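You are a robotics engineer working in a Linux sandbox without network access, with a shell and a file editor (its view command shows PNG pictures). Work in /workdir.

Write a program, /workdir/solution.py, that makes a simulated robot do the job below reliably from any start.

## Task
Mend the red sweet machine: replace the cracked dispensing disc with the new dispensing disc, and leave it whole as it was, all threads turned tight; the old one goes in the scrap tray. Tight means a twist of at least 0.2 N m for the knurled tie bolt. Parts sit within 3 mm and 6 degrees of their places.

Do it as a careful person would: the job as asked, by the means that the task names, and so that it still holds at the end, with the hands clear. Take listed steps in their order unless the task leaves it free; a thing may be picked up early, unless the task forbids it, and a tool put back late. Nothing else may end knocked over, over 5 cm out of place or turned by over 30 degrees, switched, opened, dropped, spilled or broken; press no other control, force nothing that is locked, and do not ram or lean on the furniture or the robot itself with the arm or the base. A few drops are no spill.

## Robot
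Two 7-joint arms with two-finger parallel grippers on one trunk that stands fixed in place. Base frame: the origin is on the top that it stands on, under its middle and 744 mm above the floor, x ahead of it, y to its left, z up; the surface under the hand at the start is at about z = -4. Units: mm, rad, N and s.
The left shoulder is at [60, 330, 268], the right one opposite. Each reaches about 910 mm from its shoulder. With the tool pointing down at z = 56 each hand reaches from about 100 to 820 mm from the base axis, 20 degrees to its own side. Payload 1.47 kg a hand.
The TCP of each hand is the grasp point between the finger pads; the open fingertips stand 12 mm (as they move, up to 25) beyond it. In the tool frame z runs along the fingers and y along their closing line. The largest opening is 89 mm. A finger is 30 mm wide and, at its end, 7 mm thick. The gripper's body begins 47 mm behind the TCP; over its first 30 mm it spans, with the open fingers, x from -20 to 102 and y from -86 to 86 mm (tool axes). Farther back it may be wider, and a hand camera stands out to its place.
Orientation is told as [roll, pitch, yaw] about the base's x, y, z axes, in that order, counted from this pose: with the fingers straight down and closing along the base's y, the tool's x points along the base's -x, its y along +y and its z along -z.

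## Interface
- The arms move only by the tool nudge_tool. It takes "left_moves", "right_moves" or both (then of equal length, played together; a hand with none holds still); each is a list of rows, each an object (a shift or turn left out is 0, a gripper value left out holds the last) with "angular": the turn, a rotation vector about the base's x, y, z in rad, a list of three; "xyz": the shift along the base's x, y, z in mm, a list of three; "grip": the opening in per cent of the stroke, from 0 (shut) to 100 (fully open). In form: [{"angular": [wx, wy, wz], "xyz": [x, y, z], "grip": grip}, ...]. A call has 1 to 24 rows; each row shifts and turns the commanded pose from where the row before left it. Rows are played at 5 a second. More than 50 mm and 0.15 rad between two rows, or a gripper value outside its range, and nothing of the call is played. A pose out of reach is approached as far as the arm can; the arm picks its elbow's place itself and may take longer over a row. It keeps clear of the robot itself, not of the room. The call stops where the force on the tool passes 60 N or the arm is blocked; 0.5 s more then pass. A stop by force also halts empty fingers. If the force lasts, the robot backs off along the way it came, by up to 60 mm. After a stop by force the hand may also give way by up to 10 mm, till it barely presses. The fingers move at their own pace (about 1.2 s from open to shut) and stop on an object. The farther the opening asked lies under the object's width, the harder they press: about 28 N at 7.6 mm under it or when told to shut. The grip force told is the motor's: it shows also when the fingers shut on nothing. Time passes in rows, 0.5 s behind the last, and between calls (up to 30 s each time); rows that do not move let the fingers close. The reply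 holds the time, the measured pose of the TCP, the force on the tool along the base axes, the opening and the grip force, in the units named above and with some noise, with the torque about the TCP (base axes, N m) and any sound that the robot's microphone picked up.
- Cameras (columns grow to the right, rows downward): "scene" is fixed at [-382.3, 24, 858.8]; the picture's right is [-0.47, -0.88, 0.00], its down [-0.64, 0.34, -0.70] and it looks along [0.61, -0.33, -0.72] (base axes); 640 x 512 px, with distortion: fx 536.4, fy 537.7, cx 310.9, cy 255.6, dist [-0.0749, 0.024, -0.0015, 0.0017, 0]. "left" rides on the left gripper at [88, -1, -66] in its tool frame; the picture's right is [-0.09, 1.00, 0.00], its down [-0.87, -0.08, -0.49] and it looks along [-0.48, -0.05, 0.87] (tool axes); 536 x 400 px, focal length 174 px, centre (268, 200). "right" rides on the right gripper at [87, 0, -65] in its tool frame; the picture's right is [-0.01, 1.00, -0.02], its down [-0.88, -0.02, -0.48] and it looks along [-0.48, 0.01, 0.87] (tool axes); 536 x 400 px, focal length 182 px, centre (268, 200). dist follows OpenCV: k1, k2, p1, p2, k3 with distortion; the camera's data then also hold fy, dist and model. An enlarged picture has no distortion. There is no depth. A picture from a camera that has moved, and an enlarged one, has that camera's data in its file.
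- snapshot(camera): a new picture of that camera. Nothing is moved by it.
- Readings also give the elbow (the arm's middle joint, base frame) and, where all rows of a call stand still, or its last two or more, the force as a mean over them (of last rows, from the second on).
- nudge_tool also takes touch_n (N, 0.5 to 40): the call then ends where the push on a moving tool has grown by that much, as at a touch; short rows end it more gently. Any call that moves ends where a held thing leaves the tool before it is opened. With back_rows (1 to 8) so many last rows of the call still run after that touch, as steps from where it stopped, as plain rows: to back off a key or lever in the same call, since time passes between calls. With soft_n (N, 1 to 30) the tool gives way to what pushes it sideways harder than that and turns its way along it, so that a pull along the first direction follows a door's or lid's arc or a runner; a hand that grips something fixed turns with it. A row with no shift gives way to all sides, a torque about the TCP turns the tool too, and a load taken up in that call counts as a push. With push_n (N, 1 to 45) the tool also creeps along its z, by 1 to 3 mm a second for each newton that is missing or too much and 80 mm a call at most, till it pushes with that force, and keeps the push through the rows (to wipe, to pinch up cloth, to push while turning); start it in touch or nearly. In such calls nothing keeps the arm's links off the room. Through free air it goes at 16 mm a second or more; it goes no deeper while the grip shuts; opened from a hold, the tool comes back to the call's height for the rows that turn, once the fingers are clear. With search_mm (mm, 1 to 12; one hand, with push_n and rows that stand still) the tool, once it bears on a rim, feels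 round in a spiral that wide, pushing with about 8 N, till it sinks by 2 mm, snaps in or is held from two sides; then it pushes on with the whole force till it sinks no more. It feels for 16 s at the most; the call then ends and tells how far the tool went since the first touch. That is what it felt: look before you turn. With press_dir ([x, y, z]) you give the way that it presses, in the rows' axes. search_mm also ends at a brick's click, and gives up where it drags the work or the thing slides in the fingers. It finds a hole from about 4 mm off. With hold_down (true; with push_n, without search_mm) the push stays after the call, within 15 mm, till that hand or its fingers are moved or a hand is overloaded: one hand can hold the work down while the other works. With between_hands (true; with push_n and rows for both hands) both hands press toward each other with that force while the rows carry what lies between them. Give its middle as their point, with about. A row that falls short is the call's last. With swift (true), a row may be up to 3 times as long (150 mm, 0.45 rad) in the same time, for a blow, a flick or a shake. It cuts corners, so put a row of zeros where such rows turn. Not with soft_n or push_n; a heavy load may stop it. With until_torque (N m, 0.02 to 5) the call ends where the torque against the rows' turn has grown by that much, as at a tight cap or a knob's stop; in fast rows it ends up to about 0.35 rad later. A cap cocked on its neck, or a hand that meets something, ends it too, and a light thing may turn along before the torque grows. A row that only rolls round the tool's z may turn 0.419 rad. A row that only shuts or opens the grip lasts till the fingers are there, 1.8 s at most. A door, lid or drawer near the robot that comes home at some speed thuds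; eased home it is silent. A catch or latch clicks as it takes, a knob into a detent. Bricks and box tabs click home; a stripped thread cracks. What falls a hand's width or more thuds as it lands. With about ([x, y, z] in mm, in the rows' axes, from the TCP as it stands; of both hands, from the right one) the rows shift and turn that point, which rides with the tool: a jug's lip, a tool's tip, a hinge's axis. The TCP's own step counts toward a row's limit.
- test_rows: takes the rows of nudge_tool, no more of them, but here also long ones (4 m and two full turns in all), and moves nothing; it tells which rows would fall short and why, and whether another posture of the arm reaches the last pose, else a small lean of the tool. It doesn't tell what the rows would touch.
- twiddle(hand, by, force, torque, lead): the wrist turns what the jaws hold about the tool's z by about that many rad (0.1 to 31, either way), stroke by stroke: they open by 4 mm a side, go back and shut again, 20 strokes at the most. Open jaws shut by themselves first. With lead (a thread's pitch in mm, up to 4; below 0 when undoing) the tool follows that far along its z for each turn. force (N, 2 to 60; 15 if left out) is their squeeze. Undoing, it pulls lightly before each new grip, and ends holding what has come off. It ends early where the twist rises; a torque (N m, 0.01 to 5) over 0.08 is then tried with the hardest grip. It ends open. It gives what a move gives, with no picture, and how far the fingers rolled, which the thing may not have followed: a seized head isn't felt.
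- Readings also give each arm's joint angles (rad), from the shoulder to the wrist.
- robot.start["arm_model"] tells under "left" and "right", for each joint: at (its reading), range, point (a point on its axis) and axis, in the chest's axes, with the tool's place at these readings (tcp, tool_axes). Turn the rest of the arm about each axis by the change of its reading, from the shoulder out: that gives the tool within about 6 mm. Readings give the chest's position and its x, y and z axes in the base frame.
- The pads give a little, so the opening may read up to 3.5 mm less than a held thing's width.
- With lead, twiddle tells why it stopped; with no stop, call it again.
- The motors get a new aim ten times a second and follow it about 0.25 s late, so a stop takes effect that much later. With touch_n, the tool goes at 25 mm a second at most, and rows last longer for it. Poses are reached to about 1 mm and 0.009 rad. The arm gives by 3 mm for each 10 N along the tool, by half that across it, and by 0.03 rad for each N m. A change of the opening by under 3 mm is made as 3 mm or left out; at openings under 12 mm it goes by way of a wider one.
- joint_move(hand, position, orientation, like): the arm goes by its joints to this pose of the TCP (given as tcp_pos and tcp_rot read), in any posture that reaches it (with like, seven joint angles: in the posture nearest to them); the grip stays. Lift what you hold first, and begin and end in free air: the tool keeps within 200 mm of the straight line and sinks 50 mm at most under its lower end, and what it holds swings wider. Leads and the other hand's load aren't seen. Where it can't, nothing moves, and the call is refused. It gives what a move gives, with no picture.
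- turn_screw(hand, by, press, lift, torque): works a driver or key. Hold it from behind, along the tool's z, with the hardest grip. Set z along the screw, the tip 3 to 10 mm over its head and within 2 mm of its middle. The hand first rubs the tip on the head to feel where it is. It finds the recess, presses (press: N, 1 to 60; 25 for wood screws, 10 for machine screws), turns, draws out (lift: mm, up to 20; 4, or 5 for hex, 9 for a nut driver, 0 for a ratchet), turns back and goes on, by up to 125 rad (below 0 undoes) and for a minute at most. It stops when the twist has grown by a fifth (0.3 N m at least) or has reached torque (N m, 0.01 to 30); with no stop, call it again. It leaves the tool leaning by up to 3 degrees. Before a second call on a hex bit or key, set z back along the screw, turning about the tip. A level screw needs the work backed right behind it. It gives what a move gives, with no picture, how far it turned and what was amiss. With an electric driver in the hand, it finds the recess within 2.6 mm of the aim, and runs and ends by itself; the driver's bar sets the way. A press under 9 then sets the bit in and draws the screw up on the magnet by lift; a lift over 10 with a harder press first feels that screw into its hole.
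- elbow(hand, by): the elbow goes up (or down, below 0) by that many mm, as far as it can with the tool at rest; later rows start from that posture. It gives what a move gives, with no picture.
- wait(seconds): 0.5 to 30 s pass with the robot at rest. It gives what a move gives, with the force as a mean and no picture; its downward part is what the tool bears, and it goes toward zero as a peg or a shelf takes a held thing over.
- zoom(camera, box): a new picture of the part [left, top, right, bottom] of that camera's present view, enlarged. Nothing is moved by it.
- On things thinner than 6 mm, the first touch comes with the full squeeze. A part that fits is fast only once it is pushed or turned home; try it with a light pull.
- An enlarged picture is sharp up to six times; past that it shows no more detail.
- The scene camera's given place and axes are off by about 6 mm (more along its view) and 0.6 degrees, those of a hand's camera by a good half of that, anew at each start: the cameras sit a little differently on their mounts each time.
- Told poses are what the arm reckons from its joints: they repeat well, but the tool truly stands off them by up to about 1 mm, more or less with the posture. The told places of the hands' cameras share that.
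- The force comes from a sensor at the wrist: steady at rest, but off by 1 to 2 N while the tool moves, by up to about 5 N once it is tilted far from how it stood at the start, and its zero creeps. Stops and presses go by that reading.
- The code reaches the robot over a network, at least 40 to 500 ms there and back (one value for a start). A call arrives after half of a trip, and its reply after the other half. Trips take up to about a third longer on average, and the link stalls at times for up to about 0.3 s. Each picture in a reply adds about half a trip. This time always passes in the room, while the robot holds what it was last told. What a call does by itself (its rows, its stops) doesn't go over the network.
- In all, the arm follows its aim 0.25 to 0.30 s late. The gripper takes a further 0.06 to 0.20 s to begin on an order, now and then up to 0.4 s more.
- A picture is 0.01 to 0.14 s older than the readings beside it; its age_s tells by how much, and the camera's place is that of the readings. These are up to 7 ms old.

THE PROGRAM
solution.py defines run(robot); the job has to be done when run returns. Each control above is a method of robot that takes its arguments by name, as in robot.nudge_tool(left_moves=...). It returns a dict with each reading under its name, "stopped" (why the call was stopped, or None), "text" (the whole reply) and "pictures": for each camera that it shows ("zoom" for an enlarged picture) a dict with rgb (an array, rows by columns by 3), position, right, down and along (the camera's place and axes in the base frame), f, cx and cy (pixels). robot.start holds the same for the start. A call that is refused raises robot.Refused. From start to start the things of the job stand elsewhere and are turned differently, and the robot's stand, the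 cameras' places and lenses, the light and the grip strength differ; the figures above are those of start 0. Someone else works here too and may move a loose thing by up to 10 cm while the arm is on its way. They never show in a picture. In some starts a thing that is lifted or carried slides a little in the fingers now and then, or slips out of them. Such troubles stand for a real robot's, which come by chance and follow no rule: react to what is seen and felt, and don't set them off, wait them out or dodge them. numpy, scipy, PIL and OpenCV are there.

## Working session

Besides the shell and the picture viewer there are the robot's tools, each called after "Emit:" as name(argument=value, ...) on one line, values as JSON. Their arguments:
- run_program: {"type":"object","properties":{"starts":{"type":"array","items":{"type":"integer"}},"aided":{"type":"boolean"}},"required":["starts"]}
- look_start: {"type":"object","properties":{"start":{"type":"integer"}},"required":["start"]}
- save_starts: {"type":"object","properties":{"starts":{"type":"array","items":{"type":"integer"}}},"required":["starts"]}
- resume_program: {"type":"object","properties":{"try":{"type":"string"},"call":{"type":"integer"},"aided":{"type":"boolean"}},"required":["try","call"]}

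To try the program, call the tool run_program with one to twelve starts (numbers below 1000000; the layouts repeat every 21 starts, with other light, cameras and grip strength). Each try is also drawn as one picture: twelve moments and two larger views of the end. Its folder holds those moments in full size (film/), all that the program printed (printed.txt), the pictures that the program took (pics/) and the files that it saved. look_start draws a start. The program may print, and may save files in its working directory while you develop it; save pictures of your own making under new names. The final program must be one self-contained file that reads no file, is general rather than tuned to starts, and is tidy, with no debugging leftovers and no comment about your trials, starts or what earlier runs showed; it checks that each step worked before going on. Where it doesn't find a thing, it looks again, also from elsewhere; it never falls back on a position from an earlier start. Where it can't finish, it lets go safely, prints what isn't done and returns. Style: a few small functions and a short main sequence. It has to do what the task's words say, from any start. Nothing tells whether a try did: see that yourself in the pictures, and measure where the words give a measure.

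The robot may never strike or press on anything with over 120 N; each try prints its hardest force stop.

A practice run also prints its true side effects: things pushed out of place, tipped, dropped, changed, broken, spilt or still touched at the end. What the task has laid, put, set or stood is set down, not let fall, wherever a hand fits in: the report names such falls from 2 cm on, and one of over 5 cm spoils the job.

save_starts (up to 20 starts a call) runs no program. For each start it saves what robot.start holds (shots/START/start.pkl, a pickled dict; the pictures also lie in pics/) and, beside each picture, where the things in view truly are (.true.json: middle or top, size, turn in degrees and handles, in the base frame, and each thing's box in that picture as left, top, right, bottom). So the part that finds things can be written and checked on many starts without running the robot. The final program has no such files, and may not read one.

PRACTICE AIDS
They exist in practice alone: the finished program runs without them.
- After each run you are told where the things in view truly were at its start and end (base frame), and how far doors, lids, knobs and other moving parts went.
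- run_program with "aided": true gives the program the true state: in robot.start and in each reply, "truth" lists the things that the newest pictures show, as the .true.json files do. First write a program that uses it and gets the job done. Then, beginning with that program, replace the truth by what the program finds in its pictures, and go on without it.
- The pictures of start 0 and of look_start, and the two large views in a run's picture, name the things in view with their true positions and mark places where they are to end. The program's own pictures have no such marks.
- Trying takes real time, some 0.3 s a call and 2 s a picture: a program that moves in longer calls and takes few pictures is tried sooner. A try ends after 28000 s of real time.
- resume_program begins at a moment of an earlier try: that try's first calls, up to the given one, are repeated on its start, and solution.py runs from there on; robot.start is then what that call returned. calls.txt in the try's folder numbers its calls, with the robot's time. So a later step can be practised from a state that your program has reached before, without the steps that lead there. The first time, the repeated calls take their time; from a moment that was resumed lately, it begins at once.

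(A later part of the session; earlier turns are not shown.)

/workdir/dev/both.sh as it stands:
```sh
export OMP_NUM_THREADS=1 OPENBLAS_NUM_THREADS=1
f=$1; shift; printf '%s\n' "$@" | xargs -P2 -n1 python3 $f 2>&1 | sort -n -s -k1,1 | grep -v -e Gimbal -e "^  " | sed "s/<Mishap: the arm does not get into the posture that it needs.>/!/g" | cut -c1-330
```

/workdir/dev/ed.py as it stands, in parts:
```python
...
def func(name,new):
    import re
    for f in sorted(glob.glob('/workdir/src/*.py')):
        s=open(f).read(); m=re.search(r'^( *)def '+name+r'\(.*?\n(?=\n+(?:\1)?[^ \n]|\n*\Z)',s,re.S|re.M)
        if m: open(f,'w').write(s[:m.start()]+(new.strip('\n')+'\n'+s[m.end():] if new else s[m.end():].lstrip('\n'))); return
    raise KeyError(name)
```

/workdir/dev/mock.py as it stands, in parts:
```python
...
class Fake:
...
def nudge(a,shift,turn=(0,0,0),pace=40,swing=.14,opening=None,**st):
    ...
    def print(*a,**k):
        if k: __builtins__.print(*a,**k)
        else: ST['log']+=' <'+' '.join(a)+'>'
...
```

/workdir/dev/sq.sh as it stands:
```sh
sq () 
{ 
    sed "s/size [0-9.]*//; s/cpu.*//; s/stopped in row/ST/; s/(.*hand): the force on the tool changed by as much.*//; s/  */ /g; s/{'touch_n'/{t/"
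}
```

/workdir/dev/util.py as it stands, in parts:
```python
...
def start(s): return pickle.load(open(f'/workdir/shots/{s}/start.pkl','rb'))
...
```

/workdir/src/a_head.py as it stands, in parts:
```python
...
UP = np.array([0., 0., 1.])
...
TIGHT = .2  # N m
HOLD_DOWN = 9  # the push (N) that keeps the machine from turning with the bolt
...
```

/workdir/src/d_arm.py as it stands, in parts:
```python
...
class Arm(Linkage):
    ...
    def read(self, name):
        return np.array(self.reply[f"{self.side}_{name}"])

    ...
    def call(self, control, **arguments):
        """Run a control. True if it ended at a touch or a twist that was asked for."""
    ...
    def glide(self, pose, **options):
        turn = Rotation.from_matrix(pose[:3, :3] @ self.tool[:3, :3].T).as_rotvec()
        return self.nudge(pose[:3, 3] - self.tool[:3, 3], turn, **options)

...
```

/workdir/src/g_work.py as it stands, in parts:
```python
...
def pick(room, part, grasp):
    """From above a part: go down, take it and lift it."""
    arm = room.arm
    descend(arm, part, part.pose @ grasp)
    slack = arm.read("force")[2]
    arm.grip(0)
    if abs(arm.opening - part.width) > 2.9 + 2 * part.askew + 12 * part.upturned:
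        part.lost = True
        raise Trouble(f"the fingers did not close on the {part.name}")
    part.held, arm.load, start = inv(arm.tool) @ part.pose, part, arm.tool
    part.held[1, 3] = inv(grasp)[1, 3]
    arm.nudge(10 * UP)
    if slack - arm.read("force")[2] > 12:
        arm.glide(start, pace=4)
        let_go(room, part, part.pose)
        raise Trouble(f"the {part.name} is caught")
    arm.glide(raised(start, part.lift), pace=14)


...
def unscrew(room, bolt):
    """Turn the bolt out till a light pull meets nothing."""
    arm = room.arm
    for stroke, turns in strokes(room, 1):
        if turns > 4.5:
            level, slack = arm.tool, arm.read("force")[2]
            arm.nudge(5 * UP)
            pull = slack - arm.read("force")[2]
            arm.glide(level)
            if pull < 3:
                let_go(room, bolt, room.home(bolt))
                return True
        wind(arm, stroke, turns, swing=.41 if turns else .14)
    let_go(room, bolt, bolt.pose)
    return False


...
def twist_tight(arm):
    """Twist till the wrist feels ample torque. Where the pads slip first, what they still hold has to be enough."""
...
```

```bash
cd /workdir && source dev/sq.sh; sed -n '/===== unscrew/,/===== take_off/p' runs/030_start129/log.txt | sq | cut -c1-150 | head -20; for s in 126 127 128 129 130 131 132 133 134 135 136 137; do echo $s $(grep -B1 "push_n': 9}" runs/030_start$s/log.txt | sq | sed 's/.*> \[[^]]*\]//' ) "|" $(grep -B1 "0.34}" runs/030_start$s/log.txt | sq | sed 's/.*> \[[^]]*\]//; s/(.*//'); done;  tail -9 runs/030_start126/log.txt | sq | cut -c1-300
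```

```text
 36 92.9 ===== unscrew tie bolt
 37 97.2 . joint l [ 1.78 -1.08 -0.41 2.38 -0.36 1.78 -2.33] > [184.4 162.6 346.3] F [-0.2 0.7 -0.3] T [-0.11 -0.02 0. ] w 88.8 
 38 97.2 measure lid True score 0.47 [184.86 163.2 180.33] yaw -0.0 moved [ 0.06 -0.02 0.07] 
 39 99.5 . nudge l 2r [ 0.4 0.6 -78. ] -0.00 > [185.6 163.5 268.3] F [0.2 0.4 0.3] T [-0.07 0.04 0.01] w 41.5 
 40 101.5 . nudge l 6r [ -0.8 -0.3 -22. ] -0.00 {t: 4} > [184.5 163.9 246.2] F [-0.5 0.5 -0.3] T [-0.08 -0.07 0. ] w 41.5 
 41 103.1 . nudge l 1r [0. 0. 0.] 0.00 > [184.4 163.7 246.3] F [-1.1 -0.3 0.4] T [-0.07 -0.04 0. ] w 29.3 
 42 106.1 . nudge l 11r [0. 0. 0.] 1.50 {'push_n': 9} > [184.3 162.3 246.5] F [-3.1 1.7 9.3] T [-0.26 -0.02 -0.02] w 29.3 
 43 107.8 . nudge l 1r [0. 0. 0.] 0.00 > [184.4 162.2 246.5] F [ 0.2 0.6 -0.1] T [-0.09 0.04 0. ] w 42.0 
 44 109.4 . nudge l 4r [0. 0. 0.] -1.49 > [184.6 163.6 242. ] F [-0.1 0.4 0. ] T [-0.07 -0.01 0. ] w 42.0 
 45 110.4 . nudge l 1r [-0.1 0.3 4.4] 0.00 > [184.5 163.4 246.2] F [ 0. 0.3 -0.1] T [-0.04 0. 0. ] w 42.0 
 46 112.0 . nudge l 1r [0. 0. 0.] 0.00 > [184.5 163.3 246.2] F [ 0.6 -3.2 0.3] T [-0.15 0.08 0.02] w 29.3 
 47 115.5 . nudge l 14r [0. 0. 0.9] 5.60 > [183.3 163.9 246.9] F [-5. 0.8 0.9] T [-0.06 -0.08 -0.03] w 29.3 
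 48 117.1 . nudge l 1r [0. 0. 0.] 0.00 > [183.3 163.9 246.9] F [-0.1 0.4 -0.1] T [-0.06 -0.01 0. ] w 42.0 
 49 120.7 . nudge l 14r [0. 0. 0.] -5.61 > [183.8 164. 247.5] F [0.2 0.6 0. ] T [-0.1 0.04 0. ] w 42.0 
 50 121.7 . nudge l 1r [ 0.7 -0.1 -0.2] 0.01 > [185.2 164.4 247.3] F [ 0. 0.5 -0.1] T [-0.06 -0.01 0. ] w 42.0 
 51 123.2 . nudge l 1r [0. 0. 0.] 0.00 > [184.7 163. 247.5] F [-2.5 -3. 0.2] T [-0.09 0. 0.01] w 29.3 
 52 126.8 . nudge l 14r [0. 0. 0.9] 5.60 > [185. 162.3 248.2] F [-2.5 -3.7 -0.5] T [-0.18 -0.05 -0.01] w 29.3 
 53 128.6 . nudge l 1r [0. 0. 0.] 0.00 > [184.6 161.9 248. ] F [-0.3 0.3 0.1] T [-0.04 -0.06 0. ] w 42.0 
 54 132.2 . nudge l 14r [0. 0. 0.] -5.61 > [185. 163.3 248.9] F [0.1 0.2 0.4] T [-0.02 0.03 0. ] w 42.0 
 55 133.1 . nudge l 1r [-0.5 0.6 -0.7] 0.01 > [185. 164.7 248.1] F [0. 0.6 0.2] T [-0.11 0. 0. ] w 42.0 
126 F [-2.8 1.2 0.5] T [-0.02 0.04 -0.01] w 27.7 F [-4.8 -0.7 8.2] T [-0.19 0.23 -0.02] w 27.7 | F [ 0.8 -0.5 0.2] T [-0.02 -0.07 -0.02] w 27.7 F [-0.5 -0.3 0.2] T [ 0.27 0.02 -0.01] w 27.3 ST 22
127 F [-2. 1. 0.5] T [-0.03 0. 0.02] w 30.4 F [-5.3 -1.8 10.3] T [-0.09 0.12 0. ] w 30.4 | F [ 1.2 4.4 -0.6] T [ 0.04 0.03 -0.01] w 30.4 F [-0.1 0.5 -0.2] T [-0.09 -0.01 -0.21] w 30.4 ST 10
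128 F [1.2 0.8 0.4] T [ 0.05 -0.04 -0.04] w 29.5 F [-4. -1.3 10.1] T [-0.09 0.1 -0.05] w 29.5 | F [-1.6 -2.7 1.7] T [ 0.02 -0.07 0. ] w 29.5 F [-0.3 -0.2 0.7] T [ 0.04 -0.09 -0.2 ] w 29.5 ST 11
129 F [-1.1 -0.3 0.4] T [-0.07 -0.04 0. ] w 29.3 F [-3.1 1.7 9.3] T [-0.26 -0.02 -0.02] w 29.3 | F [ 3.5 -0.3 0.7] T [-0.08 0.06 0. ] w 28.8 F [-1. 2. 1.3] T [-0.19 -0.29 -0.27] w 28.8 ST 10
130 F [-1.8 0. 0.6] T [-0.03 -0.02 -0.03] w 28.1 F [-3.9 -7.5 10.8] T [-0.09 0.07 -0.01] w 28.1 | F [-0.8 0.7 0.4] T [ 0.02 -0.03 -0.02] w 28.1 F [-0.7 0.1 0.7] T [-0.04 -0.18 -0.31] w 28.1 ST 13
131 F [ 0.4 -0.4 0.5] T [0.06 0.05 0. ] w 27.6 F [-0.5 2.7 7.8] T [ 0.29 0.2 -0.02] w 27.6 | F [ 1.1 -0.1 0.3] T [ 0.04 0.01 -0.04] w 27.2 F [2. 0.1 0.1] T [-0.01 0.02 -0.14] w 27.2 ST 17
132 F [ 0.6 -1.6 0.1] T [-0.08 -0.07 0.02] w 28.1 F [-3.4 -1.9 11.1] T [-0.03 0.19 0. ] w 28.1 | F [-0.5 2.1 1.8] T [-0.05 -0.01 0.11] w 28.1 F [-0.2 1.8 0.6] T [ 0. -0.12 -0.06] w 28.1 ST 20
133 F [0.1 0.3 0.2] T [-0.06 0.02 0.01] w 28.8 F [-1.9 -0.7 7.8] T [0.18 0.23 0.02] w 28.8 | F [-1.9 -1.9 0.3] T [ 0.03 0.06 -0.01] w 29.2 F [-0.2 -0.3 0.4] T [ 0.16 -0.26 -0.18] w 29.2 ST 9
134 F [-0.6 0.5 0.8] T [0. 0.05 0.01] w 30.0 F [-2.9 -2.5 10.6] T [-0.26 0.16 -0.02] w 30.0 | F [-2.9 2.3 -0.2] T [ 0.06 0.01 -0.01] w 30.0 F [0.1 0. 0.1] T [-0.08 -0.06 -0.22] w 30.0 ST 10
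135 F [-0.4 -0.3 0. ] T [-0.09 -0.04 0.04] w 29.4 F [-4.4 2.4 9.6] T [ 0.07 0.15 -0.03] w 29.4 | F [ 1.8 0.7 -0.1] T [-0.06 -0.11 0.04] w 29.4 F [-0.2 1. 0.4] T [-0.06 -0.23 -0.15] w 29.4 ST 20
136 F [-0.3 -0.1 0.3] T [ 0.02 -0.01 0. ] w 29.2 F [-3.4 -3.9 9.7] T [-0.09 0.12 -0.02] w 29.2 | F [-0.9 -2. 1.4] T [0.04 0.04 0.02] w 29.2 F [-0.7 -1.1 1. ] T [ 0.03 -0.01 -0.17] w 29.2 ST 11
137 F [0.1 0.5 0.2] T [0.02 0.01 0.01] w 29.6 F [-2.4 4.6 9.1] T [ 0.17 0.09 -0.01] w 29.6 | F [ 1.7 -0.3 0.4] T [ 0.03 -0.06 0.07] w 29.6 F [ 1.5 -0.8 -0.4] T [-0.02 -0.02 0.01] w 29.2 ST 15
316 755.4 . nudge r 1r [0. 0. 0.] 0.00 > [ 183.7 -158.6 234.8] F [ 0.8 -0.8 0.2] T [ 0. -0.05 -0.03] w 27.7 
317 760.5 . nudge r 24r [ 0. 0. -0.5] -3.36 {'until_torque': 0.13} > [ 183.6 -159.5 234.5] F [ 0. -0.5 0.6] T [-0.08 0. -0.14] w 27.7 ST 19 (right hand): the torque grew by the amount asked; the commanded pose is now the measured one 
318 762.1 . nudge r 1r [0. 0. 0.] 0.00 > [ 183.6 -159.5 234.5] F [-0.1 0. 0. ] T [ 0.02 -0.01 -0.01] w 40.2 
319 764.5 . nudge r 7r [0. 0. 0.] 2.57 > [ 183.3 -160. 234.2] F [-0.5 0. 0.2] T [ 0.02 -0.07 -0.02] w 40.2 
320 765.7 . nudge r 1r [ 0.4 1.5 -0.1] -0.01 > [ 183.7 -157.8 234.2] F [-0.4 0.1 0. ] T [-0.01 -0.06 -0.02] w 40.2 
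321 767.6 . nudge r 1r [0. 0. 0.] 0.00 > [ 183.8 -158. 234.2] F [ 0.8 -0.5 0.2] T [-0.02 -0.07 -0.02] w 27.7 
322 777.4 . nudge r 24r [0. 0. 0.] -0.70 {'push_n': 9, 'until_torque': 0.34} > [ 185.3 -158.2 233.2] F [-0.5 -0.3 0.2] T [ 0.27 0.02 -0.01] w 27.3 ST 22 (right hand): the torque grew by the amount asked; the commanded pose is now the measured one 
323 779.0 . nudge r 1r [0. 0. 0.] 0.00 > [ 185.3 -158.2 233.1] F [-0.3 -0.1 0. ] T [ 0.03 -0.05 -0.01] w 40.2 
324 780.8 . nudge r 4r [ 0. 0. 110.1] -0.00 > [ 185. -158.1 343.3] F [-0.4 -0.2 -0.2] T [ 0.04 -0.06 -0.01] w 40.6 
```

```bash
cd /workdir && source dev/sq.sh; for s in 126 127 128 129 130 131 132 133 134 135 136 137; do echo -n "$s $(grep -m1 'measure brush plate' runs/030_start$s/log.txt | grep -o 'yaw [-0-9.]*'); "; done; echo; for s in 128 130 131; do echo == $s; grep -B7 -A3 "PRINT" runs/030_start$s/log.txt | sq | cut -c1-170; done; sed -n '/===== tighten/,$p' runs/030_start132/log.txt | tail -9 | sq | cut -c1-150;  ls runs/030_start129
```

```text
126 yaw -53.9; 127 yaw 131.5; 128 yaw 168.6; 129 yaw -109.6; 130 yaw -76.4; 131 yaw -66.2; 132 yaw 157.3; 133 yaw -107.1; 134 yaw 70.8; 135 yaw 31.7; 136 yaw 43.5; 137 yaw -27.9; 
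== 128
174 347.2 measure scrap tray True score 0.55 [ 94.27 152.67 -1.47] yaw -66.5 moved [-0.52 -0.2 0. ] 
174 347.2 ===== fit new disc
175 354.8 . joint r [ 0.89 0.16 0.07 2.06 -0.02 0.91 0.18] > [347.9 72.6 154. ] F [-0.3 -0.6 -0.1] T [ 0.09 -0.06 0. ] w 38.2 
176 354.8 measure new disc True score 0.60 [348.32 71.92 -1.87] yaw -45.0 moved [-0.1 -0.31 -0.04] 
177 356.6 . nudge r 3r [ 0.4 -0.7 -93.4] -0.00 > [348.3 72.4 60. ] F [-0.2 -0.6 0.1] T [ 0.08 -0.05 0. ] w 38.2 
178 358.5 . nudge r 6r [ 0. -0.5 -21.4] -0.00 {t: 4} > [348. 71.7 39. ] F [-0.3 -0.4 -0.2] T [ 0.06 -0.06 0. ] w 38.2 
179 360.0 . nudge r 1r [0. 0. 0.] 0.00 > [347.9 71.5 38.9] F [-0.3 -0.2 0. ] T [ 0.03 -0.07 0. ] w 0.0 
179 360.0 PRINT Mishap: the fingers did not close on the new disc.
180 361.3 . nudge r 1r [0. 0. 0.] 0.00 > [347.9 71.5 38.9] F [-0.4 -0.2 -0.1] T [ 0.02 -0.09 0. ] w 24.1 
181 362.5 . nudge r 3r [ 0. 0. 40.] 0.00 > [348. 71.6 78.9] F [-0.1 -0.5 0. ] T [ 0.06 -0.04 -0.01] w 24.1 
181 362.5 ===== fit new disc
== 130
185 390.5 measure new disc True score 0.64 [150.23 101.72 73.45] yaw 164.2 moved [ 0.82 0.64 -0.88] 
185 390.5 ===== fit brush plate
186 394.6 . joint r [ 0.07 -0.12 -0.1 2.41 -0.01 0.84 -2.03] > [ 462.8 -342.6 149.2] F [-0.2 0. 0. ] T [-0.02 -0.03 0.01] w 36.5 
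187 394.6 measure brush plate True score 0.62 [ 488.51 -329.95 -6.01] yaw -65.0 moved [ 0.06 0.06 -0.07] 
188 396.8 . nudge r 3r [ -0.2 0.5 -92.7] 0.00 > [ 462.3 -341.4 56.9] F [0.2 0.2 0.3] T [-0.05 0.02 0. ] w 29.3 
189 398.8 . nudge r 6r [ 0.3 -0.7 -22.4] -0.01 {t: 4} > [ 462.8 -341.9 34.5] F [-0.1 0. 0.3] T [-0.01 -0.03 -0.01] w 29.3 
190 400.5 . nudge r 1r [0. 0. 0.] 0.00 > [ 462.9 -341.9 34.6] F [-0.1 -0.1 0.1] T [ 0. -0.03 -0.01] w 0.0 
190 400.5 PRINT Mishap: the fingers did not close on the brush plate.
191 402.1 . nudge r 1r [0. 0. 0.] 0.00 > [ 462.9 -341.9 34.5] F [-0.2 0.1 0. ] T [-0.04 -0.05 -0.01] w 23.9 
192 403.5 . nudge r 3r [ 0. 0. 40.] 0.00 > [ 462.5 -341.7 75.5] F [-0.3 0.2 0. ] T [-0.04 -0.05 -0.01] w 23.9 
192 403.5 ===== fit brush plate
== 131
167 355.1 . nudge l 1r [0. 0. 0.] 0.00 > [ 177.6 -131.4 40.5] F [ 0.2 -0.4 0.3] T [0.04 0.03 0. ] w 35.6 
168 357.5 . nudge l 4r [ -0.2 0. 110. ] 0.00 > [ 176.9 -131.3 149.3] F [ 0.2 -0.3 -0.1] T [0.05 0.05 0. ] w 35.6 
169 357.5 measure cracked disc True score 0.67 [ 176.45 -127.76 -1.28] yaw 48.2 moved [ 1.08 1.03 -0.99] 
170 359.9 . joint l [ 1.21 -0.05 0.13 2.26 -0.03 0.83 0.32] > [ 167.3 -114.7 181.5] F [ 0.5 -0.4 0. ] T [ 0.06 0.08 -0.01] w 35.6 
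170 359.9 . dev 0.17 [-0.17 0. 0.17 0. 0.01 -0. -0.01] [-0.08 0.26 -1.43]
171 359.9 measure scrap tray True score 0.54 [ 177.26 -130.59 -4.29] yaw -71.6 moved [ 1.89 -1.8 0. ] 
171 359.9 ===== fit new disc
171 359.9 PRINT Mishap: the arm does not get into the posture that it needs.
172 374.4 . nudge l 1r [0. 0. 0.] 0.00 > [ 167.6 -115. 182.4] F [ 0.6 -0.2 0. ] T [ 0.02 0.09 -0.01] w 48.8 
172 374.4 ===== fit new disc
173 384.0 . joint l [ 1.23 -0.54 0.12 2.47 -0.53 1.03 0.56] > [232.6 -8.2 295.2] F [-0.2 -0.4 0.5] T [0.06 0.01 0.03] w 48.8 
336 775.9 . nudge l 24r [ 0. 0. -0.5] -3.36 {'until_torque': 0.13} > [582.4 261.4 232.2] F [-5.6 3.7 0.5] T [0.06 0.02 0.01] w 28.1 
337 777.6 . nudge l 16r [ 0. 0. -0.4] -2.24 {'until_torque': 0.13} > [582.7 261.7 232.1] F [-0.2 0.7 0.3] T [-0.09 0.07 -0.15] w 28.1 ST 4 (left hand)
338 779.2 . nudge l 1r [0. 0. 0.] 0.00 > [582.7 261.7 232.1] F [ 0.2 0.5 -0.4] T [-0.08 -0.01 0. ] w 40.9 
339 782.4 . nudge l 10r [0. 0. 0.] 3.71 > [582.7 262.2 232.6] F [ 0.2 0.5 -0.7] T [-0.1 -0.01 0. ] w 40.9 
340 783.6 . nudge l 1r [ 1.4 -2.5 0.6] 0.00 > [584.1 259. 232.3] F [ 0.2 0.6 -0.5] T [-0.11 0. -0.01] w 40.9 
341 785.2 . nudge l 1r [0. 0. 0.] 0.00 > [584.7 259.5 233.3] F [-0.5 2.1 1.8] T [-0.05 -0.01 0.11] w 28.1 
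342 793.0 . nudge l 24r [0. 0. 0.] -0.70 {'push_n': 9, 'until_torque': 0.34} > [584.3 257.9 232.8] F [-0.2 1.8 0.6] T [ 0. -0.12 -0.06] w 28.1 ST 20 (
343 794.6 . nudge l 1r [0. 0. 0.] 0.00 > [584.3 257.9 232.7] F [ 0.1 0.4 -0.5] T [-0.08 -0.03 -0.01] w 40.9 
344 796.4 . nudge l 4r [ 0. 0. 110.1] -0.00 > [584.3 258. 342.1] F [ 0.3 0.4 -0.3] T [-0.07 0.01 0. ] w 40.9 
calls.txt
film
film.png
held.pkl
log.txt
looks.pkl
pics
printed.txt
solution.py
states.pkl
```

```bash
cd /workdir && cat > solution.py <<'E'
import numpy as np
def run(robot):
    def go(rows, **k):
        r = robot.nudge_tool(left_moves=rows, **k)
        T = {t['name']: t for t in robot.snapshot(camera='scene').get('truth', [])}
        print(len(rows), k, r['left_force'], r['left_wrist_torque'][2], r['left_tcp_pos'][2], round(np.degrees(r['left_tcp_rot'][2])), [T.get(n, {}).get('yaw') for n in ('sweet machine body', 'sweet machine lid', 'knurled tie bolt')], (r['stopped'] or '')[:30])
    still = [{'xyz': [0, 0, 0]}]
    turn = lambda a, n: [{'angular': [0, 0, a]}] * n
    go(turn(.03, 4)); go(turn(.03, 4)); go(turn(.03, 4))
    for p in 3, 6, 9, 12, 15:
        go(still * 6 + turn(.03, 6), push_n=p)
    raise SystemExit
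E
```

```text
(no output)
```

Emit:
resume_program(try="030_start129", call=41, aided=true)

```text
start 129: the program ran to its end; ended at 127 s after 16 calls; force stops 0; side effects: gum bolt is still touched; picture: runs/031_start129/film.png
truly, at the start (base frame, mm): sweet machine body middle [179.0, 169.0, 53.0], turned -137.0 degrees; new dispensing disc middle [27.0, 115.0, 10.0], turned 85.0 degrees; brush plate middle [185.0, 163.0, 105.0], turned -137.0 degrees; globe collar middle [185.0, 163.0, 96.0], turned -137.0 degrees; sweet machine globe middle [185.0, 163.0, 146.0], turned -137.0 degrees; sweet machine lid middle [185.0, 163.0, 200.0], turned -137.0 degrees; knurled tie bolt middle [185.0, 163.0, 165.0], turned -137.0 degrees; cracked dispensing disc middle [185.0, 163.0, 94.0], turned -137.0 degrees; gum scrap top [256.0, -139.0, 0.0], turned -76.0 degrees; leaflet middle [515.0, 525.0, 133.0], turned -89.0 degrees
truly, at the end (base frame, mm): sweet machine body middle [180.0, 169.0, 53.0], turned -137.0 degrees; new dispensing disc middle [27.0, 115.0, 10.0], turned 85.0 degrees; brush plate middle [186.0, 163.0, 105.0], turned -137.0 degrees; globe collar middle [186.0, 163.0, 96.0], turned -137.0 degrees; sweet machine globe middle [186.0, 163.0, 146.0], turned -137.0 degrees; sweet machine lid middle [186.0, 163.0, 200.0], turned -137.0 degrees; knurled tie bolt middle [186.0, 163.0, 165.0], turned -65.0 degrees; cracked dispensing disc middle [186.0, 163.0, 94.0], turned -137.0 degrees; gum scrap top [256.0, -139.0, 0.0], turned -76.0 degrees; bolt stand middle [88.0, -128.0, 25.0], turned -126.0 degrees; scrap tray middle [256.0, -139.0, 12.0], turned -76.0 degrees
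4 {} [-1.2, -1.5, 0.0] 0.02 246.4 -33 [-137.0, -137.0, -130.0] 
4 {} [-1.1, -1.4, 0.1] -0.03 246.4 -27 [-137.0, -137.0, -123.0] 
4 {} [-1.8, -1.2, 0.0] -0.01 246.4 -19 [-137.0, -137.0, -116.0] 
12 {'push_n': 3} [-0.4, 2.9, 3.3] 0.02 246.4 -9 [-137.0, -137.0, -106.0] 
12 {'push_n': 6} [-1.9, -1.7, 6.4] -0.03 246.4 1 [-137.0, -137.0, -96.0] 
12 {'push_n': 9} [-0.9, -2.3, 7.2] -0.02 246.4 11 [-137.0, -137.0, -86.0] 
12 {'push_n': 12} [-3.1, -0.5, 12.3] -0.03 246.3 22 [-137.0, -137.0, -75.0] 
12 {'push_n': 15} [-4.7, 3.5, 17.3] 0.02 246.2 32 [-137.0, -137.0, -65.0]
```

```bash
cd /workdir && source dev/sq.sh; sed -n '/===== unscrew/,/===== take_off lid/p' runs/030_start129/log.txt | sq | cut -c1-150 | tail -n +21 | grep -v "w 4[12]" | head -40; printf 'def run(robot):\n    raise RuntimeError("look only")\n' > solution.py
```

```text
 56 134.7 . nudge l 1r [0. 0. 0.] 0.00 > [184.2 163.2 248.6] F [-2.9 -2.6 0.8] T [-0.15 0.01 0. ] w 29.3 
 57 138.3 . nudge l 14r [0. 0. 0.9] 5.60 > [184.2 163.6 249.3] F [-2.9 -2.5 -0.2] T [-0.09 -0.03 -0.02] w 29.3 
 61 146.2 . nudge l 1r [0. 0. 0.] 0.00 > [183.9 163.2 249.6] F [-0.4 -3.9 0.3] T [-0.09 0.02 0.01] w 29.3 
 62 149.8 . nudge l 14r [0. 0. 0.9] 5.60 > [184.4 163.5 250.5] F [ 1. -3.5 0.1] T [-0.1 0.01 -0.02] w 29.3 
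 66 157.3 . nudge l 1r [0. 0. 0.] 0.00 > [183.5 163.8 250.2] F [-0.7 -1.7 0. ] T [-0.1 0.08 -0.02] w 29.3 
 67 161.6 . nudge l 14r [0. 0. 0.9] 5.60 > [184.3 164.4 251.1] F [-0.7 -0.1 -1.1] T [-0.09 0.08 0.02] w 29.3 
 71 169.9 . nudge l 1r [0. 0. 0.] 0.00 > [184.1 163.4 251.4] F [-0.7 -0.9 0.3] T [-0.08 0.06 -0.01] w 28.8 
 72 170.9 . nudge l 1r [0. 0. 5.] 0.00 > [183.6 164.3 251.7] F [ 0.8 -1. -11.7] T [-0.18 0.01 -0.01] w 28.8 
 73 171.9 . nudge l 1r [ 0.5 -0.9 -0.3] -0.00 > [184.5 163.2 251.6] F [ -0.7 0.7 -12.3] T [-0.01 0.11 -0.01] w 28.8 
 74 175.5 . nudge l 14r [0. 0. 0.9] 5.60 > [184.9 163.2 252.4] F [ 0.1 0.2 -14.2] T [-0.1 0.04 -0.01] w 28.8 
 78 183.8 . nudge l 1r [0. 0. 0.] 0.00 > [183.5 163.5 252.8] F [-2.2 -2.2 0.2] T [-0.08 0. -0.02] w 28.8 
 79 184.7 . nudge l 1r [0. 0. 5.] 0.00 > [183.3 164. 253. ] F [ 0.8 -2.4 -8. ] T [-0.24 0. 0. ] w 28.8 
 80 185.7 . nudge l 1r [ 0.2 -0.5 -0.2] 0.00 > [183.9 164.1 252.8] F [-0.2 -2.5 -7.6] T [-0.16 0.02 -0.03] w 28.8 
 81 189.3 . nudge l 14r [0. 0. 0.9] 5.60 > [183.3 164.4 254.8] F [-0.9 2.8 -9.8] T [ 0.1 0.11 -0.01] w 28.8 
 85 197.6 . nudge l 1r [0. 0. 0.] 0.00 > [184.7 164.2 252. ] F [1.6 2. 0.2] T [0.04 0. 0.01] w 28.8 
 86 198.6 . nudge l 1r [0. 0. 5.] 0.00 > [184.2 164.2 252.1] F [ 1. -0.6 -12.3] T [-0.13 -0.05 0. ] w 28.8 
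 87 199.5 . nudge l 1r [ 0.5 0. -0.1] 0.00 > [184.4 164.1 252.1] F [ 0.5 0.1 -14.3] T [-0.11 -0.02 -0.01] w 28.8 
 88 203.1 . nudge l 14r [0. 0. 0.9] 5.60 > [185. 163.1 258.2] F [-0.5 -1.3 -0.3] T [-0.13 0.05 0. ] w 28.8 
 92 210.4 . nudge l 1r [0. 0. 0.] 0.00 > [182.7 162.6 252.5] F [-4.3 -2.9 1.7] T [-0.13 0.08 -0.02] w 28.8 
 93 211.4 . nudge l 1r [0. 0. 5.] 0.00 > [184. 163.5 256.8] F [-0.5 0.1 0.4] T [-0.15 0.11 0. ] w 28.8 
 94 212.3 . nudge l 1r [-1.3 -0.9 -4.3] -0.00 > [183.2 162.4 252.4] F [ 0.8 0.7 -0.4] T [-0.08 0.08 0. ] w 28.8 
 96 215.3 ===== take_off tie bolt
 98 218.3 measure tie bolt True score 0.59 [184.18 161.72 224.37] yaw 23.1 moved [-0.62 -1.5 0. ] 
101 223.9 . nudge l 1r [0. 0. 0.] 0.00 > [170.9 156.3 244.4] F [0.6 0.6 0.1] T [-0.02 0.01 -0.12] w 29.5 
102 224.9 . nudge l 1r [ 0. 0. 10.] 0.00 > [171.2 156.7 254.7] F [ 0.4 0.2 -0.3] T [ 0. 0.04 -0.1 ] w 29.5 
103 227.7 . nudge l 10r [ -0.3 -0.4 130. ] 0.00 > [171.2 156.4 384.3] F [ 0.6 0.7 -0.4] T [-0.04 0.04 -0.13] w 29.5 
104 229.2 . joint l [ 1.47 -0.5 0.16 2.01 -0.76 1.89 -1.35] > [213.2 73.9 471.6] F [ 0.1 0.7 -0.4] T [-0.03 0. -0.15] w 29.5 
105 231.8 . joint l [ 0.52 0.1 -0.22 2.15 0.58 1.26 -2.35] > [409.1 105.2 166.6] F [-0.1 1.1 0.5] T [-0.11 -0.12 0.11] w 29.5 
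106 233.4 . nudge l 4r [ -0.1 -0.4 -94.9] -0.00 > [409.4 104. 72.2] F [-0.1 0.5 0. ] T [-0.07 -0.09 0.09] w 29.5 
107 237.7 . nudge l 24r [ 0. 0. -70.3] 0.00 {t: 3} > [409.1 104.3 26.3] F [-0.4 0.9 0.7] T [-0.1 -0.12 0.11] w 29.5 ST 18 
110 240.5 measure tie bolt True score 0.35 [398.21 90.48 10.52] yaw 43.6 moved [ 2.3 -1.14 0. ] 
110 240.5 ===== take_off lid
```

Emit:
resume_program(try="030_start129", call=42)

```text
start 129: the program crashed; ended at 106 s after 0 calls; force stops 0; side effects: gum bolt is still touched; picture: runs/032_start129/film.png
truly, at the start (base frame, mm): sweet machine body middle [179.0, 169.0, 53.0], turned -137.0 degrees; new dispensing disc middle [27.0, 115.0, 10.0], turned 85.0 degrees; brush plate middle [185.0, 163.0, 105.0], turned -137.0 degrees; globe collar middle [185.0, 163.0, 96.0], turned -137.0 degrees; sweet machine globe middle [185.0, 163.0, 146.0], turned -137.0 degrees; sweet machine lid middle [185.0, 163.0, 200.0], turned -137.0 degrees; knurled tie bolt middle [185.0, 163.0, 165.0], turned -137.0 degrees; cracked dispensing disc middle [185.0, 163.0, 94.0], turned -137.0 degrees; gum scrap top [256.0, -139.0, 0.0], turned -76.0 degrees; leaflet middle [515.0, 525.0, 133.0], turned -89.0 degrees
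truly, at the end (base frame, mm): sweet machine body middle [179.0, 169.0, 53.0], turned -137.0 degrees; new dispensing disc middle [27.0, 115.0, 10.0], turned 85.0 degrees; brush plate middle [185.0, 163.0, 105.0], turned -137.0 degrees; globe collar middle [185.0, 163.0, 96.0], turned -137.0 degrees; sweet machine globe middle [185.0, 163.0, 146.0], turned -137.0 degrees; sweet machine lid middle [185.0, 163.0, 200.0], turned -137.0 degrees; knurled tie bolt middle [185.0, 163.0, 165.0], turned -51.0 degrees; gum scrap top [256.0, -139.0, 0.0], turned -76.0 degrees; bolt stand middle [88.0, -128.0, 25.0], turned -126.0 degrees; scrap tray middle [256.0, -139.0, 12.0], turned -76.0 degrees
Traceback (most recent call last):
  File "solution.py", line 2, in run
    raise RuntimeError("look only")
RuntimeError: look only
```

```bash
cd /workdir && python3 - <<'E'
import sys; sys.path.insert(0,'dev'); from ed import *
sub('''            level, slack = arm.tool, arm.read("force")[2]
''','''            slack = arm.read("force")[2]
''',1)
sub("            arm.glide(level)\n","            arm.nudge(-5 * UP)\n",1)
sub("        arm.glide(start, pace=4)\n","        arm.nudge(-10 * UP, pace=4)\n",1)
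E
cat > dev/tighttest.py <<'E'
import numpy as np
def run(robot):
    s = min(('left', 'right'), key=lambda s: robot.start[s + '_grip_width'])
    out = []
    def go(rows, **k):
        r = robot.nudge_tool(**{s + '_moves': rows}, **k)
        T = {t['name']: t for t in robot.snapshot(camera=s).get('truth', [])}
        out.append(f"{r[s + '_wrist_torque'][2]}@{np.degrees(r[s + '_tcp_rot'][2]):.1f}/" + '/'.join(str(round(T.get(n, {}).get('yaw', 999))) for n in ('knurled tie bolt', 'sweet machine body')))
    go([{'xyz': [0, 0, 0]}] * 2)
    for _ in range(12): go([{'angular': [0, 0, -.02]}])
    print(*out)
    raise RuntimeError('measurement only')
E
cp dev/tighttest.py solution.py; grep -h "0.34}" runs/030_start{130,126,132,137}/log.txt | cut -c1-12
```

```text
327  696.1  
322  777.4  
342  793.0  
314  667.3  
```

Emit:
resume_program(try="030_start130", call=327, aided=true)

```text
start 130: the program crashed; ended at 715 s after 26 calls; force stops 0; side effects: gum bolt is still touched; picture: runs/033_start130/film.png
truly, at the start (base frame, mm): sweet machine body middle [142.0, 101.0, 50.0], turned -77.0 degrees; new dispensing disc middle [152.0, -156.0, 9.0], turned -51.0 degrees; brush plate middle [150.0, 103.0, 100.0], turned -77.0 degrees; globe collar middle [150.0, 103.0, 91.0], turned -77.0 degrees; sweet machine globe middle [150.0, 103.0, 139.0], turned -77.0 degrees; sweet machine lid middle [150.0, 103.0, 190.0], turned -77.0 degrees; knurled tie bolt middle [150.0, 103.0, 157.0], turned -77.0 degrees; cracked dispensing disc middle [150.0, 103.0, 89.0], turned -77.0 degrees; gum scrap top [302.0, -361.0, -1.0], turned -72.0 degrees; leaflet middle [463.0, 207.0, 139.0], turned -67.0 degrees
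truly, at the end (base frame, mm): sweet machine body middle [144.0, 99.0, 50.0], turned -78.0 degrees; new dispensing disc middle [151.0, 101.0, 89.0], turned 162.0 degrees; brush plate middle [152.0, 101.0, 100.0], turned -78.0 degrees; globe collar middle [153.0, 101.0, 91.0], turned -78.0 degrees; sweet machine globe middle [152.0, 101.0, 139.0], turned -76.0 degrees; sweet machine lid middle [152.0, 101.0, 190.0], turned -76.0 degrees; knurled tie bolt middle [152.0, 101.0, 157.0], turned -164.0 degrees; cracked dispensing disc middle [302.0, -362.0, 12.0], turned 29.0 degrees; gum scrap top [302.0, -361.0, -1.0], turned -72.0 degrees; leaflet middle [463.0, 207.0, 139.0], turned -67.0 degrees
-0.2@27.7/-152/-76 0.05@27.1/-153/-76 0.26@26.1/-154/-76 0.23@24.9/-155/-77 0.36@23.9/-156/-77 0.24@22.8/-157/-77 0.41@21.3/-158/-77 0.43@20.6/-159/-77 0.13@19.1/-160/-77 0.45@18.3/-161/-78 0.48@17.2/-162/-78 0.49@16.1/-163/-78 0.45@14.8/-164/-78
Traceback (most recent call last):
  File "solution.py", line 12, in run
    raise RuntimeError('measurement only')
RuntimeError: measurement only
```

Emit:
resume_program(try="030_start126", call=322, aided=true)

```text
start 126: the program crashed; ended at 803 s after 26 calls; force stops 0; side effects: gum bolt is still touched; picture: runs/034_start126/film.png
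truly, at the start (base frame, mm): sweet machine body middle [177.0, -164.0, 50.0], turned -53.0 degrees; new dispensing disc middle [90.0, -470.0, 9.0], turned 84.0 degrees; brush plate middle [184.0, -159.0, 99.0], turned -53.0 degrees; globe collar middle [184.0, -159.0, 91.0], turned -53.0 degrees; sweet machine globe middle [184.0, -159.0, 137.0], turned -53.0 degrees; sweet machine lid middle [184.0, -159.0, 188.0], turned -53.0 degrees; knurled tie bolt middle [184.0, -159.0, 156.0], turned -53.0 degrees; cracked dispensing disc middle [184.0, -159.0, 88.0], turned -53.0 degrees; gum scrap top [273.0, -561.0, 0.0], turned -74.0 degrees; leaflet middle [461.0, -29.0, 139.0], turned -70.0 degrees; scrap tray middle [273.0, -561.0, 11.0], turned -74.0 degrees
truly, at the end (base frame, mm): sweet machine body middle [177.0, -164.0, 50.0], turned -53.0 degrees; new dispensing disc middle [184.0, -158.0, 88.0], turned -173.0 degrees; brush plate middle [183.0, -158.0, 100.0], turned -54.0 degrees; globe collar middle [183.0, -159.0, 91.0], turned -52.0 degrees; sweet machine globe middle [183.0, -159.0, 137.0], turned -56.0 degrees; sweet machine lid middle [183.0, -159.0, 188.0], turned -61.0 degrees; knurled tie bolt middle [184.0, -159.0, 155.0], turned -155.0 degrees; cracked dispensing disc middle [273.0, -561.0, 14.0], turned -154.0 degrees; gum scrap top [273.0, -561.0, 0.0], turned -74.0 degrees; leaflet middle [461.0, -29.0, 139.0], turned -70.0 degrees
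-0.13@22.3/-147/-53 0.33@21.7/-147/-53 0.33@20.7/-148/-53 0.31@19.4/-149/-53 0.35@18.3/-150/-53 0.33@17.2/-151/-53 0.37@16.1/-152/-53 0.36@15.0/-153/-53 0.39@14.0/-153/-53 0.41@12.7/-154/-53 0.39@11.6/-154/-53 0.32@10.1/-155/-53 0.34@9.1/-155/-53
Traceback (most recent call last):
  File "solution.py", line 12, in run
    raise RuntimeError('measurement only')
RuntimeError: measurement only
```

```bash
cd /workdir && python3 - <<'E'
import sys; sys.path.insert(0,'dev'); from ed import *
func('twist_tight','''def twist_tight(arm):
    """Twist till the wrist feels ample torque. Where the pads slip first, what they still hold has to be enough."""
    ample = 1.8 * TIGHT - min(0., arm.read("wrist_torque")[2])
    return (arm.nudge(0 * UP, -.7 * UP, swing=.03, push_n=HOLD_DOWN, until_torque=float(ample))
            or arm.read("wrist_torque")[2] > 1.3 * TIGHT
            or arm.call("twiddle", hand=arm.side, by=.4, force=60, torque=1.1 * TIGHT, lead=1))
''')
E
tail -5 src/g_work.py; timeout 300 bash dev/both.sh dev/mock.py 42 44; bash dev/build.sh dev/limit.py
```

```text
    return (arm.nudge(0 * UP, -.7 * UP, swing=.03, push_n=HOLD_DOWN, until_torque=float(ample))
            or arm.read("wrist_torque")[2] > 1.3 * TIGHT
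            or arm.call("twiddle", hand=arm.side, by=.4, force=60, torque=1.1 * TIGHT, lead=1))


42  cal knob5.6 R:tie-50 R:lid0 R:glo0 R:col0 R:bru-17 R:cra-17 R:new32 R:bru-17 R:col0 R:glo0 R:lid0 R:tie-50 knob-5.6 | jumps 49 rad 64 cpu 24
44  cal knob5.6 R:tie-50 R:lid0 R:glo0 R:col0 R:bru0 R:cra-17 R:new0 R:bru0 R:col0 R:glo0 R:lid0 R:tie-50 knob-5.6 | jumps 47 rad 65 cpu 26
1428 solution.py
```

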